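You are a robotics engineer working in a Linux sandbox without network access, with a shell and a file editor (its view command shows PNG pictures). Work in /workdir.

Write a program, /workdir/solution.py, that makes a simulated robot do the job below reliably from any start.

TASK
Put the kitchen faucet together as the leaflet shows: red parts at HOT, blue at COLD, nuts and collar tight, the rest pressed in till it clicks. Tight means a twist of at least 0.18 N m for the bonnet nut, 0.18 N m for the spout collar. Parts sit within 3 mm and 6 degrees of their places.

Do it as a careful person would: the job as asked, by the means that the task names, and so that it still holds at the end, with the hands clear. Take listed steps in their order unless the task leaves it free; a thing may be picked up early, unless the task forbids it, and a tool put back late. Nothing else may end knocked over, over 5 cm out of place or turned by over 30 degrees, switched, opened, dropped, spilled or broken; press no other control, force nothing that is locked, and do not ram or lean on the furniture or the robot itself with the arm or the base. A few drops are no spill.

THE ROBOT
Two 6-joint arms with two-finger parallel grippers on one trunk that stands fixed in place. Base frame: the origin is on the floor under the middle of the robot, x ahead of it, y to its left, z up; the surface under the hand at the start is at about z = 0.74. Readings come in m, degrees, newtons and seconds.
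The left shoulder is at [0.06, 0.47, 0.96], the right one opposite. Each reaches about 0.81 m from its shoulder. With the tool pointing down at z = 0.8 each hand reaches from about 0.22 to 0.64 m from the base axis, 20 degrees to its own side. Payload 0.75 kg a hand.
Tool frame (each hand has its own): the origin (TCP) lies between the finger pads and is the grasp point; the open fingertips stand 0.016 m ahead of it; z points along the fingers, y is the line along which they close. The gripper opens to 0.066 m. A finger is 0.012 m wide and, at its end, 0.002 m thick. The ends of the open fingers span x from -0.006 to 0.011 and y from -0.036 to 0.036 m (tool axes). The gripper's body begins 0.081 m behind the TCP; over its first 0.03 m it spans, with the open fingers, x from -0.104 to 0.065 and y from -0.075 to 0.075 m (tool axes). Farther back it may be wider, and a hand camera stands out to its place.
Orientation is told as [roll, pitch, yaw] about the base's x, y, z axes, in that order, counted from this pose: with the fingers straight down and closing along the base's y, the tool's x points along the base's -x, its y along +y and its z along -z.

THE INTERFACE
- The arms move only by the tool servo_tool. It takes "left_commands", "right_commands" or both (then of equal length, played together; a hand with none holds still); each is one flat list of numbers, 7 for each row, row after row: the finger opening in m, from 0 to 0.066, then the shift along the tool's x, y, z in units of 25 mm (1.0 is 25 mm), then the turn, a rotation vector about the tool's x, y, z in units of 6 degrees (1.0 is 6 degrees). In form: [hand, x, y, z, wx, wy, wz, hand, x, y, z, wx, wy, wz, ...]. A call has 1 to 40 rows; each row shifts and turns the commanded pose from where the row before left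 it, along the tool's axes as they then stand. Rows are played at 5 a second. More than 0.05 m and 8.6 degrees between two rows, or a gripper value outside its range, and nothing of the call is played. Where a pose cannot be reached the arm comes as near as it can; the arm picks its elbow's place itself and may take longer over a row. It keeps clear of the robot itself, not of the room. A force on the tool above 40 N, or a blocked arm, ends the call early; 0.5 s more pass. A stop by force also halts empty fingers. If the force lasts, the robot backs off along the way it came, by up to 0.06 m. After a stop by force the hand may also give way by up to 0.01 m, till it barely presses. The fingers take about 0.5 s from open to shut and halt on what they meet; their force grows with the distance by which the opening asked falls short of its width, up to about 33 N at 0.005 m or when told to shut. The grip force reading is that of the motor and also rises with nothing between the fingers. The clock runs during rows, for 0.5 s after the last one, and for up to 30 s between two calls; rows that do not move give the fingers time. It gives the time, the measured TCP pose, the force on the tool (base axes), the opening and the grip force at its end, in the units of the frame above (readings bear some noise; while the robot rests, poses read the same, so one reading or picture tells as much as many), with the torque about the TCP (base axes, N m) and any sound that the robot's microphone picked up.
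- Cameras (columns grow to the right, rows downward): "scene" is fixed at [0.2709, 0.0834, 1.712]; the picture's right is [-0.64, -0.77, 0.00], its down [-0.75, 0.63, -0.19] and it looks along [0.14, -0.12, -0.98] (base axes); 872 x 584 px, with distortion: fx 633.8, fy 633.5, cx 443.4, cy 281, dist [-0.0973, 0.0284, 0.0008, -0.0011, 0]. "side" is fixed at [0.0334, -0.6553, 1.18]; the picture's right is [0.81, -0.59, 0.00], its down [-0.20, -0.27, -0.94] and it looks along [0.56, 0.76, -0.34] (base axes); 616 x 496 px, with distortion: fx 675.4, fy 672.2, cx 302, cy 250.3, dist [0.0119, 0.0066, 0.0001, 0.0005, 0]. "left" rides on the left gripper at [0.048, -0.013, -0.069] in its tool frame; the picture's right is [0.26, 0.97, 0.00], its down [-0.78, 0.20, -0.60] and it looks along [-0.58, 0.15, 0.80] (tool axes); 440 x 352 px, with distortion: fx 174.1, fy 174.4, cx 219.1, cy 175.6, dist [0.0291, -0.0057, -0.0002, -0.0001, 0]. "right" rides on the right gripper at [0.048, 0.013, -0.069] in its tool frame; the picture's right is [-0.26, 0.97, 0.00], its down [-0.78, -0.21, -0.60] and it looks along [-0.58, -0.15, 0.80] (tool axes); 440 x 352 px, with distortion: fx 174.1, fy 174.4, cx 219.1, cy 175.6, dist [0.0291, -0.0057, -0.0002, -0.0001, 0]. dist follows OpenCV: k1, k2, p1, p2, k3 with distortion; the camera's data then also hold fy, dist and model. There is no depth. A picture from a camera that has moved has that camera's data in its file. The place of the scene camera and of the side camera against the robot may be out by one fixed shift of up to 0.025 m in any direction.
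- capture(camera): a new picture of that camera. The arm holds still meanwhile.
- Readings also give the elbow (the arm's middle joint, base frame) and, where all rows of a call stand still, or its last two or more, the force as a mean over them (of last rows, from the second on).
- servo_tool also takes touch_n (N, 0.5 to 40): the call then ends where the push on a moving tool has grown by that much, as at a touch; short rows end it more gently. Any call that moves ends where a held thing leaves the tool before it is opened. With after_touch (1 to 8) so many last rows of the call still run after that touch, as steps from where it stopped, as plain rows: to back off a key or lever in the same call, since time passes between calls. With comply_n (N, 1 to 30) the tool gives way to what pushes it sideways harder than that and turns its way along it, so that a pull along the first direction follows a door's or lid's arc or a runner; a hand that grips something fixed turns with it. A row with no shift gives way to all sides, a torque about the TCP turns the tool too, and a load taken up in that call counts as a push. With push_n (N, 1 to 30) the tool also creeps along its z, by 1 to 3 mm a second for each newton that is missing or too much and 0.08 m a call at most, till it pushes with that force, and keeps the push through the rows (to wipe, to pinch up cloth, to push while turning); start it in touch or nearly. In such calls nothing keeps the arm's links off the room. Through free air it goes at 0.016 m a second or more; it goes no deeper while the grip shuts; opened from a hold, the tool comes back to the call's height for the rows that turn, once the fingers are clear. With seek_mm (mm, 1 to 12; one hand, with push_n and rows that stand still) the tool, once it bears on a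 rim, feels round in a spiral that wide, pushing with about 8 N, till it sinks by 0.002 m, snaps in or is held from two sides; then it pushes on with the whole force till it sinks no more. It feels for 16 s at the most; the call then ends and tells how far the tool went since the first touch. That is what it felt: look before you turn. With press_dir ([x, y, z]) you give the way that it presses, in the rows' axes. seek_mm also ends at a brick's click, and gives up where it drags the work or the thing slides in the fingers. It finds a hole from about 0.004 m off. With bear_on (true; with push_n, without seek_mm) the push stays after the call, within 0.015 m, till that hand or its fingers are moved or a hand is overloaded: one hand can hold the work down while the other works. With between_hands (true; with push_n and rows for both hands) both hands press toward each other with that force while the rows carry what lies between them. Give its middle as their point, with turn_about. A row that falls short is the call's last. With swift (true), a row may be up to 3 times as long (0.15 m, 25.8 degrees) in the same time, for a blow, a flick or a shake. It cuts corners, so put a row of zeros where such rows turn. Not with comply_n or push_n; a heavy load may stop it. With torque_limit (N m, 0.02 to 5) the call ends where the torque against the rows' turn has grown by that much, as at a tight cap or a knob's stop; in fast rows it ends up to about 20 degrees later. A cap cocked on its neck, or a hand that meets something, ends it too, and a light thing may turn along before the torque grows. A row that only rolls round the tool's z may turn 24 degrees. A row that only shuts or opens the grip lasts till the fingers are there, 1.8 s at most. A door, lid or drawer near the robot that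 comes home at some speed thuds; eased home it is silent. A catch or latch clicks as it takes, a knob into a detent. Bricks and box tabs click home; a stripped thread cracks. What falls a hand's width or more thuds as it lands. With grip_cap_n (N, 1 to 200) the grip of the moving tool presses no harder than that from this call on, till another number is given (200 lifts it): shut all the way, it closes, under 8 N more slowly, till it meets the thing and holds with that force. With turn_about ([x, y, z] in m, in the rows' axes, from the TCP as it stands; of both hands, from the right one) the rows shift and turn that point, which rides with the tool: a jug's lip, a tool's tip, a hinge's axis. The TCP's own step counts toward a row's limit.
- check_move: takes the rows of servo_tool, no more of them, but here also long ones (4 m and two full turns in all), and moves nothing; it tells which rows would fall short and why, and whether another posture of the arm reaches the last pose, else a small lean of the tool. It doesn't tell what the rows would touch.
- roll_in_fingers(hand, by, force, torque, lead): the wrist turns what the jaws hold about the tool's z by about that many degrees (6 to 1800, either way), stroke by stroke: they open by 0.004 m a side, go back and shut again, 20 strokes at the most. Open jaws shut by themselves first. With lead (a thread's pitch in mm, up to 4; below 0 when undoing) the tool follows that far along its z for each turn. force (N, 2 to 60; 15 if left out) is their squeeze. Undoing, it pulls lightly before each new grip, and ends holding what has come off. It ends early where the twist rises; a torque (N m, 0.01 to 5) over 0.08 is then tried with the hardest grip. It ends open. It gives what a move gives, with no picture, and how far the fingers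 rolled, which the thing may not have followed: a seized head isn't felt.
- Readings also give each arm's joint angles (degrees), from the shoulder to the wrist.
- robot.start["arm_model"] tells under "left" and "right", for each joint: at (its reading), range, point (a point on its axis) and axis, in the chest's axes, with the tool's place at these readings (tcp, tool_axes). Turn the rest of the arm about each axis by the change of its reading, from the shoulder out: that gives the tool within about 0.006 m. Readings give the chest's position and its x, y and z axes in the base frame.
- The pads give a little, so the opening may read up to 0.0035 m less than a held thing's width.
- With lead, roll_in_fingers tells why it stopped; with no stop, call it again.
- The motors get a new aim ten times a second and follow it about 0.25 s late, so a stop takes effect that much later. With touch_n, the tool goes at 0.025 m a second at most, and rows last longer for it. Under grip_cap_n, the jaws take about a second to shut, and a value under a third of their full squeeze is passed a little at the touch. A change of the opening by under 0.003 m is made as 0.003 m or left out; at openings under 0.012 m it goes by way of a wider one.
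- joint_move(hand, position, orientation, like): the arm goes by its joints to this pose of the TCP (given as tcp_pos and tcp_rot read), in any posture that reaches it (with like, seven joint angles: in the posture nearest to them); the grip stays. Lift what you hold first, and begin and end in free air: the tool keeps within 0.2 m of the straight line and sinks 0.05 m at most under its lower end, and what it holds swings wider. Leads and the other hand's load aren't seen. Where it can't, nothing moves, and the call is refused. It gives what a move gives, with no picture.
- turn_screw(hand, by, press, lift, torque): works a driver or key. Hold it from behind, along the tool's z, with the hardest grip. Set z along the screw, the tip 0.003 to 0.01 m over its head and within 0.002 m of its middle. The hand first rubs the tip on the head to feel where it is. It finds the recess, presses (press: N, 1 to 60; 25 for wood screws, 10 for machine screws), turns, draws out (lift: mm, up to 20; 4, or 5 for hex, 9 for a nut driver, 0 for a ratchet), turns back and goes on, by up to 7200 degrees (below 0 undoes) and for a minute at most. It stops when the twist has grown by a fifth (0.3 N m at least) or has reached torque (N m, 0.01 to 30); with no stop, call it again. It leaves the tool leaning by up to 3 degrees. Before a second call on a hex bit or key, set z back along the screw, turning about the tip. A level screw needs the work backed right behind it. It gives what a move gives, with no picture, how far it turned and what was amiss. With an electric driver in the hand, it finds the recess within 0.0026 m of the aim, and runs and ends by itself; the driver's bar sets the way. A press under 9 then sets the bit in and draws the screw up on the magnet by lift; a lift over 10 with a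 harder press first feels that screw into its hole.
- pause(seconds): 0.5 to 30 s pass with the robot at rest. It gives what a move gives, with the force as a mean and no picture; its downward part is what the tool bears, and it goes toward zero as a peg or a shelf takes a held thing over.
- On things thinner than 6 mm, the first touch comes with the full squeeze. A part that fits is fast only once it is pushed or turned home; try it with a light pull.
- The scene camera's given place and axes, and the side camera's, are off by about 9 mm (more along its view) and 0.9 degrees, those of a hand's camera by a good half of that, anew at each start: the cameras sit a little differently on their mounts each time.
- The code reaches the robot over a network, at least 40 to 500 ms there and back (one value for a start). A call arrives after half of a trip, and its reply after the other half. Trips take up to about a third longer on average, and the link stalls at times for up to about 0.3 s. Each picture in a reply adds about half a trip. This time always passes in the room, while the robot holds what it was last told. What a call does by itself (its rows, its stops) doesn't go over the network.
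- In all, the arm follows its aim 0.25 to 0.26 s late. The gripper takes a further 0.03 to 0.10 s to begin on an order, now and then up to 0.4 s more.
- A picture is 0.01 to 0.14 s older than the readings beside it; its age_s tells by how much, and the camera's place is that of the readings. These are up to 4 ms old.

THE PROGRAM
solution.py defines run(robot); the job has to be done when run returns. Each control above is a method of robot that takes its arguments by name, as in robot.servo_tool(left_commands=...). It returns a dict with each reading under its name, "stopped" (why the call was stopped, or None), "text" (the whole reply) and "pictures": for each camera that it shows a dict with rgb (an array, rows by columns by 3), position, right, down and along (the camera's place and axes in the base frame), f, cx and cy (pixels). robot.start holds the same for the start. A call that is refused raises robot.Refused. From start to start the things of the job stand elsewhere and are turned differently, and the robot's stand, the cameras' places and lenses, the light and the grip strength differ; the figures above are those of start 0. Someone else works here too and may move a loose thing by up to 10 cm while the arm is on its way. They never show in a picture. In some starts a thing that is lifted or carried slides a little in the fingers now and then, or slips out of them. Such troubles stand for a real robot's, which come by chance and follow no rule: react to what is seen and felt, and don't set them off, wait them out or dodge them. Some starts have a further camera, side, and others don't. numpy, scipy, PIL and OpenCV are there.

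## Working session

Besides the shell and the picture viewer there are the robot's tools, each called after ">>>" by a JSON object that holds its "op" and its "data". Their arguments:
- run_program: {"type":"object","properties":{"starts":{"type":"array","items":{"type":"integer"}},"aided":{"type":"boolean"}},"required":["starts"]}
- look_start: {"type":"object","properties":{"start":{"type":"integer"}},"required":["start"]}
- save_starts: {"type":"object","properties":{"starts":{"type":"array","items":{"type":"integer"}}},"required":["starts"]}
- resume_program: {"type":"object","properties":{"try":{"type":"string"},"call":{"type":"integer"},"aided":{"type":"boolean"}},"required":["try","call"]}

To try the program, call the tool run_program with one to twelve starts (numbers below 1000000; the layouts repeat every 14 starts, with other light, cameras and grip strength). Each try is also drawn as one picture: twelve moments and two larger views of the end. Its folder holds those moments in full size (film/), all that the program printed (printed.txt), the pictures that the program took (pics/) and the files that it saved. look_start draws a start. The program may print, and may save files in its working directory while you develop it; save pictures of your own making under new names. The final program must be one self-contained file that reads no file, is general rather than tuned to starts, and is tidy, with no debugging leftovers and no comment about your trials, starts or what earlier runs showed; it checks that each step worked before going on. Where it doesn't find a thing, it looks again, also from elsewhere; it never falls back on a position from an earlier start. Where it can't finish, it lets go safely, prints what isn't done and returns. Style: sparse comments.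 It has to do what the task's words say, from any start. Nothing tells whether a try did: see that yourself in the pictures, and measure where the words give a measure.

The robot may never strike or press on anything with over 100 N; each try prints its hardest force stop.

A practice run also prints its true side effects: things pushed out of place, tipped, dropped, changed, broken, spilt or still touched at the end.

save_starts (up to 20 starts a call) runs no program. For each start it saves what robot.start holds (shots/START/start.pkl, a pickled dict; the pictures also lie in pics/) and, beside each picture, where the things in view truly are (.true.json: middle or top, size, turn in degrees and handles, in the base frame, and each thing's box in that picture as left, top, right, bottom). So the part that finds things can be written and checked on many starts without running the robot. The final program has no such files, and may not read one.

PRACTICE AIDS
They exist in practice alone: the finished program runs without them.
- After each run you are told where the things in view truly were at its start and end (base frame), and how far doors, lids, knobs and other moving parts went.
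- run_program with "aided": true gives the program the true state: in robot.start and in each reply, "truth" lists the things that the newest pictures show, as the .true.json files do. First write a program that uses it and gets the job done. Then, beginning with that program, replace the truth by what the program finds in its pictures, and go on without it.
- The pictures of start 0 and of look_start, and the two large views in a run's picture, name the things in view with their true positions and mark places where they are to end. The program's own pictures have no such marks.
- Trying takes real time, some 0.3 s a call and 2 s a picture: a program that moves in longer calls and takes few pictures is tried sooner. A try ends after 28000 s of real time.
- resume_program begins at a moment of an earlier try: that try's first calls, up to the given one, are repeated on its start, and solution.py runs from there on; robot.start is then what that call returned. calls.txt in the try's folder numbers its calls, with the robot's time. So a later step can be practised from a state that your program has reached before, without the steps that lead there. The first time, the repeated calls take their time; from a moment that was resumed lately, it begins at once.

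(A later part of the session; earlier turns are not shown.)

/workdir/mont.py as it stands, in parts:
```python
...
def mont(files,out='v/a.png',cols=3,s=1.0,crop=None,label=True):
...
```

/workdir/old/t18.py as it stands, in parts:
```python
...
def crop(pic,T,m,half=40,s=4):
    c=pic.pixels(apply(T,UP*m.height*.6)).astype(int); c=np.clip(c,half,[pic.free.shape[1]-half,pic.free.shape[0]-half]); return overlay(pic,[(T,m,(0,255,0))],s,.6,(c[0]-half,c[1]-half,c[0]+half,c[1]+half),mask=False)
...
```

>>> {"op": "run_program", "data": {"starts": [201,204,205,206], "aided": true}}

```text
start 201: the program ran to its end; ended at 1395 s after 842 calls; force stops 0; side effects: none; picture: runs/046_start201/film.png
truly, at the start (base frame, m): red valve cartridge middle [0.399, 0.23, 0.772], turned -84.0 degrees; blue valve cartridge middle [0.453, 0.236, 0.772], turned -84.0 degrees; spout bushing middle [0.397, -0.251, 0.778], turned -88.0 degrees; bonnet nut middle [0.309, 0.246, 0.749], turned -77.0 degrees; bonnet nut middle [0.314, 0.146, 0.749], turned -72.0 degrees; cross handle middle [0.413, 0.045, 0.756], turned -101.0 degrees; cross handle middle [0.358, -0.063, 0.756], turned -107.0 degrees; red index button middle [0.503, 0.241, 0.76], turned -84.0 degrees; blue index button middle [0.548, 0.246, 0.76], turned -84.0 degrees; spout collar middle [0.331, 0.059, 0.752], turned -89.0 degrees; gooseneck spout middle [0.49, -0.213, 0.852], turned -88.0 degrees; spout board middle [0.473, -0.231, 0.762], turned -88.0 degrees; cartridge board middle [0.471, 0.238, 0.749], turned -84.0 degrees
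truly, at the end (base frame, m): red valve cartridge middle [0.51, 0.101, 0.838], turned -90.0 degrees; blue valve cartridge middle [0.51, -0.102, 0.838], turned 180.0 degrees; spout bushing middle [0.51, 0.0, 0.829], turned -28.0 degrees; bonnet nut middle [0.51, 0.101, 0.834], turned -72.0 degrees; bonnet nut middle [0.51, -0.102, 0.834], turned -149.0 degrees; cross handle middle [0.51, 0.101, 0.866], turned -1.0 degrees; cross handle middle [0.51, -0.102, 0.866], turned 179.0 degrees; red index button middle [0.51, 0.101, 0.885], turned -105.0 degrees; blue index button middle [0.51, -0.102, 0.885], turned -135.0 degrees; spout collar middle [0.51, 0.0, 0.837], turned -107.0 degrees; gooseneck spout middle [0.455, 0.0, 0.918], turned -90.0 degrees; spout board middle [0.47, -0.233, 0.762], turned -88.0 degrees; cartridge board middle [0.469, 0.239, 0.749], turned -84.0 degrees
done 11

start 204: the program ran to its end; ended at 1521 s after 884 calls; force stops 0; side effects: none; picture: runs/046_start204/film.png
truly, at the start (base frame, m): red valve cartridge middle [0.415, 0.28, 0.772], turned -89.0 degrees; blue valve cartridge middle [0.47, 0.281, 0.772], turned -89.0 degrees; spout bushing middle [0.345, -0.274, 0.778], turned -92.0 degrees; bonnet nut middle [0.349, 0.188, 0.749], turned -97.0 degrees; bonnet nut middle [0.29, 0.046, 0.749], turned -72.0 degrees; cross handle middle [0.416, 0.013, 0.756], turned -74.0 degrees; cross handle middle [0.307, -0.061, 0.756], turned -65.0 degrees; red index button middle [0.52, 0.282, 0.76], turned -89.0 degrees; blue index button middle [0.565, 0.283, 0.76], turned -89.0 degrees; spout collar middle [0.396, 0.118, 0.752], turned -66.0 degrees; gooseneck spout middle [0.441, -0.243, 0.852], turned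 -92.0 degrees; cartridge board middle [0.487, 0.281, 0.749], turned -89.0 degrees; spout board middle [0.422, -0.261, 0.762], turned -92.0 degrees
truly, at the end (base frame, m): red valve cartridge middle [0.51, 0.101, 0.838], turned -101.0 degrees; blue valve cartridge middle [0.51, -0.102, 0.838], turned -93.0 degrees; spout bushing middle [0.51, 0.0, 0.829], turned -137.0 degrees; bonnet nut middle [0.51, 0.101, 0.834], turned -103.0 degrees; bonnet nut middle [0.51, -0.102, 0.834], turned -90.0 degrees; cross handle middle [0.51, 0.101, 0.866], turned -178.0 degrees; cross handle middle [0.51, -0.102, 0.866], turned -90.0 degrees; red index button middle [0.51, 0.101, 0.885], turned -134.0 degrees; blue index button middle [0.51, -0.102, 0.885], turned -120.0 degrees; spout collar middle [0.51, 0.0, 0.837], turned -69.0 degrees; gooseneck spout middle [0.455, 0.0, 0.918], turned -90.0 degrees; spout board middle [0.421, -0.262, 0.762], turned -92.0 degrees; cartridge board middle [0.485, 0.282, 0.749], turned -89.0 degrees
done 11

start 205: the program ran to its end; ended at 1677 s after 931 calls; force stops 0; side effects: none; picture: runs/046_start205/film.png
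truly, at the start (base frame, m): red valve cartridge middle [0.416, 0.257, 0.772], turned -92.0 degrees; blue valve cartridge middle [0.471, 0.255, 0.772], turned -92.0 degrees; spout bushing middle [0.4, -0.236, 0.778], turned -85.0 degrees; bonnet nut middle [0.427, 0.128, 0.749], turned -73.0 degrees; bonnet nut middle [0.337, 0.136, 0.749], turned -77.0 degrees; cross handle middle [0.342, -0.071, 0.756], turned -118.0 degrees; cross handle middle [0.3, -0.219, 0.756], turned -69.0 degrees; red index button middle [0.52, 0.252, 0.76], turned -92.0 degrees; blue index button middle [0.565, 0.25, 0.76], turned -92.0 degrees; spout collar middle [0.405, 0.016, 0.752], turned -69.0 degrees; gooseneck spout middle [0.491, -0.194, 0.852], turned -85.0 degrees; spout board middle [0.474, -0.213, 0.762], turned -85.0 degrees; cartridge board middle [0.488, 0.254, 0.749], turned -92.0 degrees; faucet leaflet middle [0.715, 0.016, 0.873], turned -89.0 degrees
truly, at the end (base frame, m): red valve cartridge middle [0.51, 0.102, 0.838], turned -105.0 degrees; blue valve cartridge middle [0.51, -0.102, 0.838], turned 165.0 degrees; spout bushing middle [0.51, 0.0, 0.829], turned -30.0 degrees; bonnet nut middle [0.51, 0.101, 0.834], turned -112.0 degrees; bonnet nut middle [0.51, -0.102, 0.834], turned 167.0 degrees; cross handle middle [0.51, 0.101, 0.866], turned -88.0 degrees; cross handle middle [0.51, -0.102, 0.866], turned -92.0 degrees; red index button middle [0.51, 0.101, 0.885], turned -120.0 degrees; blue index button middle [0.51, -0.102, 0.885], turned -105.0 degrees; spout collar middle [0.51, 0.0, 0.837], turned -85.0 degrees; gooseneck spout middle [0.455, -0.001, 0.918], turned -90.0 degrees; spout board middle [0.472, -0.215, 0.762], turned -86.0 degrees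; cartridge board middle [0.485, 0.255, 0.749], turned -92.0 degrees
done 11

start 206: the program ran to its end; ended at 1582 s after 867 calls; force stops 0; side effects: none; picture: runs/046_start206/film.png
truly, at the start (base frame, m): red valve cartridge middle [0.432, 0.237, 0.772], turned -83.0 degrees; blue valve cartridge middle [0.486, 0.244, 0.772], turned -83.0 degrees; spout bushing middle [0.453, -0.255, 0.778], turned -88.0 degrees; bonnet nut middle [0.326, 0.236, 0.749], turned -86.0 degrees; bonnet nut middle [0.32, 0.078, 0.749], turned -104.0 degrees; cross handle middle [0.392, -0.086, 0.756], turned -108.0 degrees; cross handle middle [0.316, -0.23, 0.756], turned -106.0 degrees; red index button middle [0.536, 0.25, 0.76], turned -83.0 degrees; blue index button middle [0.58, 0.256, 0.76], turned -83.0 degrees; spout collar middle [0.418, 0.1, 0.752], turned -91.0 degrees; gooseneck spout middle [0.546, -0.217, 0.852], turned -88.0 degrees; spout board middle [0.529, -0.236, 0.762], turned -88.0 degrees; cartridge board middle [0.503, 0.246, 0.749], turned -83.0 degrees; faucet leaflet middle [0.726, 0.048, 0.873], turned -90.0 degrees
truly, at the end (base frame, m): red valve cartridge middle [0.51, 0.101, 0.838], turned -89.0 degrees; blue valve cartridge middle [0.51, -0.102, 0.838], turned -161.0 degrees; spout bushing middle [0.51, 0.0, 0.829], turned -28.0 degrees; bonnet nut middle [0.51, 0.102, 0.834], turned -88.0 degrees; bonnet nut middle [0.51, -0.102, 0.834], turned -145.0 degrees; cross handle middle [0.51, 0.102, 0.866], turned -2.0 degrees; cross handle middle [0.51, -0.102, 0.866], turned -89.0 degrees; red index button middle [0.51, 0.102, 0.885], turned -105.0 degrees; blue index button middle [0.51, -0.102,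 0.885], turned -105.0 degrees; spout collar middle [0.51, 0.0, 0.837], turned -135.0 degrees; gooseneck spout middle [0.455, 0.001, 0.918], turned -91.0 degrees; cartridge board middle [0.501, 0.247, 0.749], turned -82.0 degrees; spout board middle [0.527, -0.236, 0.762], turned -88.0 degrees
done 11
```

```bash
cd /workdir; grep -h "TROUBLE\|STOP\|SLID" runs/046_*/out.txt | cut -c1-220; for s in 201 204 205 206; do echo == $s; awk '{print $1,$2,$4}' runs/045_start$s/calls.txt | grep joint_move | tr '\n' ';' | sed 's/ joint_move//g' | cut -c1-600; echo; done; ls runs/045_start204/pics | tail -5; cat runs/045_start204/pics/$(ls runs/045_start204/pics | tail -2 | head -1) | head -c 1200
```

```text
52 t132   inspect-SLID reg[-0.3 -0.2 -0.1] q 0.50 s 41 d [0.5 -0.0 5.8 -0.0 3.6 -0.0] w 24.8 foot[1.1 -1.3 12.1] tilt[2.4 2.9] | true-est [0.3 0.6 -0.1] yaw 62 tilt 3
705 t1181   inspect-SLID reg[1.1 -0.7 -0.9] q 0.66 s 66 d [-1.0 -0.1 0.8 -0.4 -2.7 -1.5] w 27.6 foot[-0.4 2.0 44.2] tilt[-1.3 1.4] yaw -178.7 | true-est [-1.4 1.7 0.8] yaw 92 tilt 0
728 t1212   inspect-SLID reg[0.0 0.0 -0.0] q 0.61 s 63 d [0.4 -0.1 -0.3 0.1 -10.7 0.2] w 26.2 foot[1.5 -2.5 34.4] tilt[-7.3 7.3] yaw 179.0 | true-est [-2.3 3.3 -5.4] yaw 90 tilt 7
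766 t1270   inspect-SLID reg[0.1 -0.1 0.1] q 0.69 s 71 d [0.4 -0.0 -0.8 -0.1 -1.0 -0.7] w 26.9 foot[-0.2 -0.5 34.5] tilt[-0.4 -0.6] yaw 0.7 | true-est [0.8 0.5 -1.5] yaw 270 tilt 1
140 t281   inspect-SLID reg[-0.0 -0.7 -0.0] q 0.62 s 68 d [1.6 0.1 2.7 0.1 1.1 0.1] w 14.5 foot[-132.5 -6.6 -70.4] tilt[1.1 -1.2] | true-est [0.7 -1.2 -1.6] yaw -15 tilt 1
663 t1170   inspect-SLID reg[-0.3 -0.2 -0.1] q 0.55 s 57 d [0.2 -0.1 -0.7 -0.5 -11.8 -0.8] w 25.3 foot[-95.4 12.3 -54.2] tilt[-9.8 5.0] yaw 15.2 | true-est [-2.1 0.3 -10.8] yaw 12 tilt 16
665 t1173   inspect-SLID reg[0.0 -0.2 0.0] q 0.60 s 64 d [-1.6 0.2 1.6 -0.1 -5.2 -0.2] w 25.3 foot[-162.6 49.5 -67.7] tilt[-2.7 4.0] yaw -14.1 | true-est [-1.8 1.2 -2.3] yaw -16 tilt 5
726 t1280   inspect-SLID reg[-0.3 0.2 -0.0] q 0.56 s 309 d [-0.5 -0.0 0.5 -0.2 0.4 -0.0] w 17.0 foot[-1.3 0.3 20.0] tilt[-0.2 0.4] yaw 0.4 | true-est [1.3 -1.1 0.0] yaw 1 tilt 0
764 t1334   inspect-SLID reg[-0.1 -0.1 -0.2] q 0.53 s 55 d [2.8 -0.0 -5.1 -0.1 -15.3 -0.1] w 25.3 foot[-167.1 -48.2 -51.5] tilt[-12.7 -8.0] yaw -14.9 | true-est [-3.3 -1.7 -11.5] yaw -14 tilt 13
804 t1395   inspect-SLID reg[0.5 0.2 -0.2] q 0.62 s 64 d [-1.3 -0.0 2.1 0.2 -15.2 0.5] w 25.0 foot[5.5 8.4 43.7] tilt[-9.8 -10.7] yaw -0.2 | true-est [-4.2 -4.5 -8.7] yaw 2 tilt 13
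869 t1504   inspect-SLID reg[0.0 -0.2 0.1] q 0.82 s 24 d [0.7 0.2 -1.7 -0.1 -0.2 0.1] w 17.3 foot[1.2 -1.5 53.1] tilt[-0.3 -0.7] | true-est [0.0 -0.6 -1.1] yaw -31 tilt 1
331 t601    STOP stopped in row 5 (left hand): the held thing left the tool; the commanded pose is now the measured one 
332 t602 TROUBLE bonnet nut: stopped in row 5 (left hand): the held thing left the tool; the commanded pose is now the measured one
507 t952   inspect-SLID reg[0.2 -0.1 -0.0] q 0.70 s 64 d [0.5 -0.0 1.0 0.0 -2.3 -0.0] w 34.7 foot[-0.4 -1.4 46.6] tilt[-2.0 0.8] | true-est [0.1 0.1 -0.6] yaw -83 tilt 2
746 t1380   inspect-SLID reg[-0.0 0.1 0.1] q 0.52 s 287 d [-0.1 -0.1 1.0 -1.2 0.5 -1.3] w 17.2 foot[-1.9 0.1 27.2] tilt[0.3 1.1] yaw 2.0 | true-est [4.0 2.1 -1.2] yaw 2 tilt 1
760 t1397   inspect-SLID reg[-0.1 0.0 -0.0] q 0.51 s 229 d [3.2 0.1 1.8 0.9 -1.2 0.6] w 17.2 foot[0.4 -1.5 -27.2] tilt[-0.4 -0.6] yaw -0.8 | true-est [1.7 0.7 2.2] yaw 0 tilt 1
827 t1503   inspect-SLID reg[-0.1 0.0 0.1] q 0.57 s 62 d [-2.5 -0.3 4.9 -0.1 -4.4 0.5] w 26.4 foot[-209.2 -113.3 -62.7] tilt[-1.7 -3.7] yaw 17.5 | true-est [-2.0 -5.2 4.7] yaw 18 tilt 0
835 t1516   inspect-SLID reg[-0.2 0.0 -0.1] q 0.58 s 61 d [2.6 0.3 -3.2 -0.2 -1.2 -2.1] w 25.4 foot[-1.0 -0.0 39.5] tilt[-0.9 -1.4] yaw 2.3 | true-est [0.7 -0.2 -1.5] yaw 1 tilt 2
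52 t143   inspect-SLID reg[0.0 0.4 0.0] q 0.48 s 39 d [1.9 0.1 5.7 0.0 5.0 -0.0] w 24.8 foot[-2.7 -2.7 11.9] tilt[3.8 3.5] | true-est [2.3 1.6 -1.9] yaw 63 tilt 3
171 t340   inspect-SLID reg[0.1 -0.1 -0.5] q 0.57 s 39 d [1.9 0.0 0.2 0.1 -1.8 -0.0] w 37.6 foot[-92.2 -1.5 -58.5] tilt[-1.8 0.8] | true-est [-1.2 0.7 -0.5] yaw 7 tilt 2
== 201
1 1.5;2 2.8;3 4.4;4 5.7;81 178.3;

== 204
1 1.6;2 3.0;3 4.7;4 6.0;73 173.5;233 415.6;847 1443.7;868 1476.0;962 1725.3;975 1740.6;1073 1889.2;

== 205
1 1.8;2 3.2;3 5.0;4 6.4;68 175.4;185 375.9;

== 206
1 1.8;2 3.3;3 4.9;4 6.4;91 204.3;

993_right.png
995_right.json
995_right.png
998_right.json
998_right.png
{"position": [0.2713, -0.0258, 0.7962], "right": [-0.2729, 0.9497, 0.1536], "down": [0.2286, -0.091, 0.9693], "along": [0.9345, 0.2996, -0.1922], "f": 174.1, "cx": 219.1, "cy": 175.6, "fy": 174.4, "dist": [0.0291, -0.0057, -0.0002, -0.0001, 0], "model": "radial", "age_s": 0.109}
```

```bash
cd /workdir && ls runs/045_start204/pics/*.png | xargs -n1 basename | sort -n | awk -F_ '$1>=850' | tr '\n' ' '; cat > t102.py <<'EOF'
import sys,glob,cv2,numpy as np
from mont import mont
run=sys.argv[1]; ns=[int(x) for x in sys.argv[2].split(',')]; s=float(sys.argv[3]); crop=eval(sys.argv[4]) if len(sys.argv)>4 else None
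ims=[]
for n in ns:
    for f in glob.glob(f'/workdir/runs/{run}/pics/{n:03d}_*.png'):
        im=(255*(cv2.imread(f)/255.)**.7).astype(np.uint8)
        if crop: im=im[crop[1]:crop[3],crop[0]:crop[2]]
        im=cv2.resize(im,None,fx=s,fy=s,interpolation=cv2.INTER_CUBIC); cv2.putText(im,f.split('/')[-1],(5,15),0,.5,(0,255,255),1); ims.append(im)
mont(ims,cols=int(sys.argv[5]) if len(sys.argv)>5 else 3)
EOF
cat mont.py
```

```text
853_right.png 856_left.png 859_left.png 865_left.png 872_left.png 874_left.png 880_left.png 886_left.png 893_left.png 912_left.png 915_right.png 917_right.png 919_right.png 928_left.png 931_left.png 933_left.png 935_left.png 937_left.png 940_right.png 942_right.png 944_right.png 946_right.png 948_right.png 950_right.png 954_left.png 957_right.png 960_left.png 962_left.png 964_left.png 969_left.png 971_left.png 983_left.png 986_right.png 990_left.png 993_right.png 995_right.png 998_right.png 1003_right.png 1005_right.png 1011_right.png 1016_right.png 1038_right.png 1050_right.png 1053_left.png 1055_left.png 1059_left.png 1064_left.png 1066_left.png 1072_left.png 1077_left.png 1082_left.png 1093_left.png 1095_left.png 1097_left.png 1099_left.png 1103_right.png 1105_right.png 1109_right.png 1114_right.png 1116_right.png 1122_right.png 1127_right.png 1137_right.png import cv2, numpy as np, sys
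def mont(files,out='v/a.png',cols=3,s=1.0,crop=None,label=True):
    ims=[]
    for f in files:
        im=cv2.imread(f) if isinstance(f,str) else f
        if crop: im=im[crop[1]:crop[3],crop[0]:crop[2]]
        im=cv2.resize(im,None,fx=s,fy=s,interpolation=cv2.INTER_CUBIC if s>1 else cv2.INTER_AREA)
        if label and isinstance(f,str): cv2.putText(im,f.split('/')[-1][:-4],(3,14),0,0.5,(0,255,0),1)
        ims.append(im)
    H=max(i.shape[0] for i in ims); W=max(i.shape[1] for i in ims)
    cols=min(cols,len(ims)); rows=(len(ims)+cols-1)//cols
    c=np.zeros((rows*H,cols*W,3),np.uint8)
    for j,im in enumerate(ims): c[(j//cols)*H:(j//cols)*H+im.shape[0],(j%cols)*W:(j%cols)*W+im.shape[1]]=im
    cv2.imwrite(out,c)
if __name__=='__main__':
    mont(sys.argv[3:],cols=int(sys.argv[1]),s=float(sys.argv[2]))
def grid(f,s=2,crop=None,step=20,gamma=0.7):
    im=cv2.imread(f) if isinstance(f,str) else f
    x0,y0,x1,y1=crop or (0,0,im.shape[1],im.shape[0])
    im=(255*(im[y0:y1,x0:x1]/255.)**gamma).astype(np.uint8)
    im=cv2.resize(im,None,fx=s,fy=s,interpolation=cv2.INTER_CUBIC)
    for x in range(-(-x0//step)*step,x1,step):
        X=int((x-x0+.5)*s); cv2.putText(im,str(x),(X-10,12),0,0.35,(0,255,0),1)
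        for y in range(-(-y0//step)*step,y1,step): cv2.circle(im,(X,int((y-y0+.5)*s)),1,(0,255,0),-1)
    for y in range(-(-y0//step)*step,y1,step): cv2.putText(im,str(y),(0,int((y-y0+.5)*s)+4),0,0.35,(0,255,0),1)
    return im
```

```bash
cd /workdir && rm -f v/*.png; python t102.py 045_start204 915,917,919,957,986,993,995,998,1003,1005,1011,1016,1038,1050,1103,1137 1 None 4; sed -n '860,985p' runs/045_start204/calls.txt | awk '{printf "%s:%s ",$1,substr($4,1,3)}'
```

```text
860:cap 861:ser 862:cap 863:ser 864:cap 865:ser 866:ser 867:ser 868:joi 869:ser 870:ser 871:ser 872:ser 873:cap 874:ser 875:cap 876:ser 877:cap 878:ser 879:cap 880:ser 881:cap 882:ser 883:ser 884:cap 885:ser 886:cap 887:ser 888:cap 889:ser 890:cap 891:ser 892:cap 893:ser 894:cap 895:ser 896:ser 897:cap 898:ser 899:ser 900:cap 901:ser 902:ser 903:cap 904:ser 905:cap 906:ser 907:cap 908:ser 909:ser 910:ser 911:ser 912:cap 913:ser 914:cap 915:ser 916:ser 917:ser 918:ser 919:ser 920:ser 921:ser 922:ser 923:ser 924:ser 925:ser 926:cap 927:ser 928:ser 929:cap 930:ser 931:ser 932:cap 933:ser 934:ser 935:cap 936:ser 937:cap 938:ser 939:ser 940:cap 941:ser 942:ser 943:ser 944:ser 945:cap 946:ser 947:cap 948:ser 949:ser 950:ser 951:ser 952:ser 953:cap 954:ser 955:ser 956:ser 957:ser 958:cap 959:ser 960:ser 961:ser 962:joi 963:ser 964:ser 965:ser 966:ser 967:ser 968:ser 969:ser 970:ser 971:ser 972:ser 973:ser 974:ser 975:joi 976:ser 977:ser 978:ser 979:cap 980:ser 981:ser 982:ser 983:ser 984:ser 985:ser 
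```

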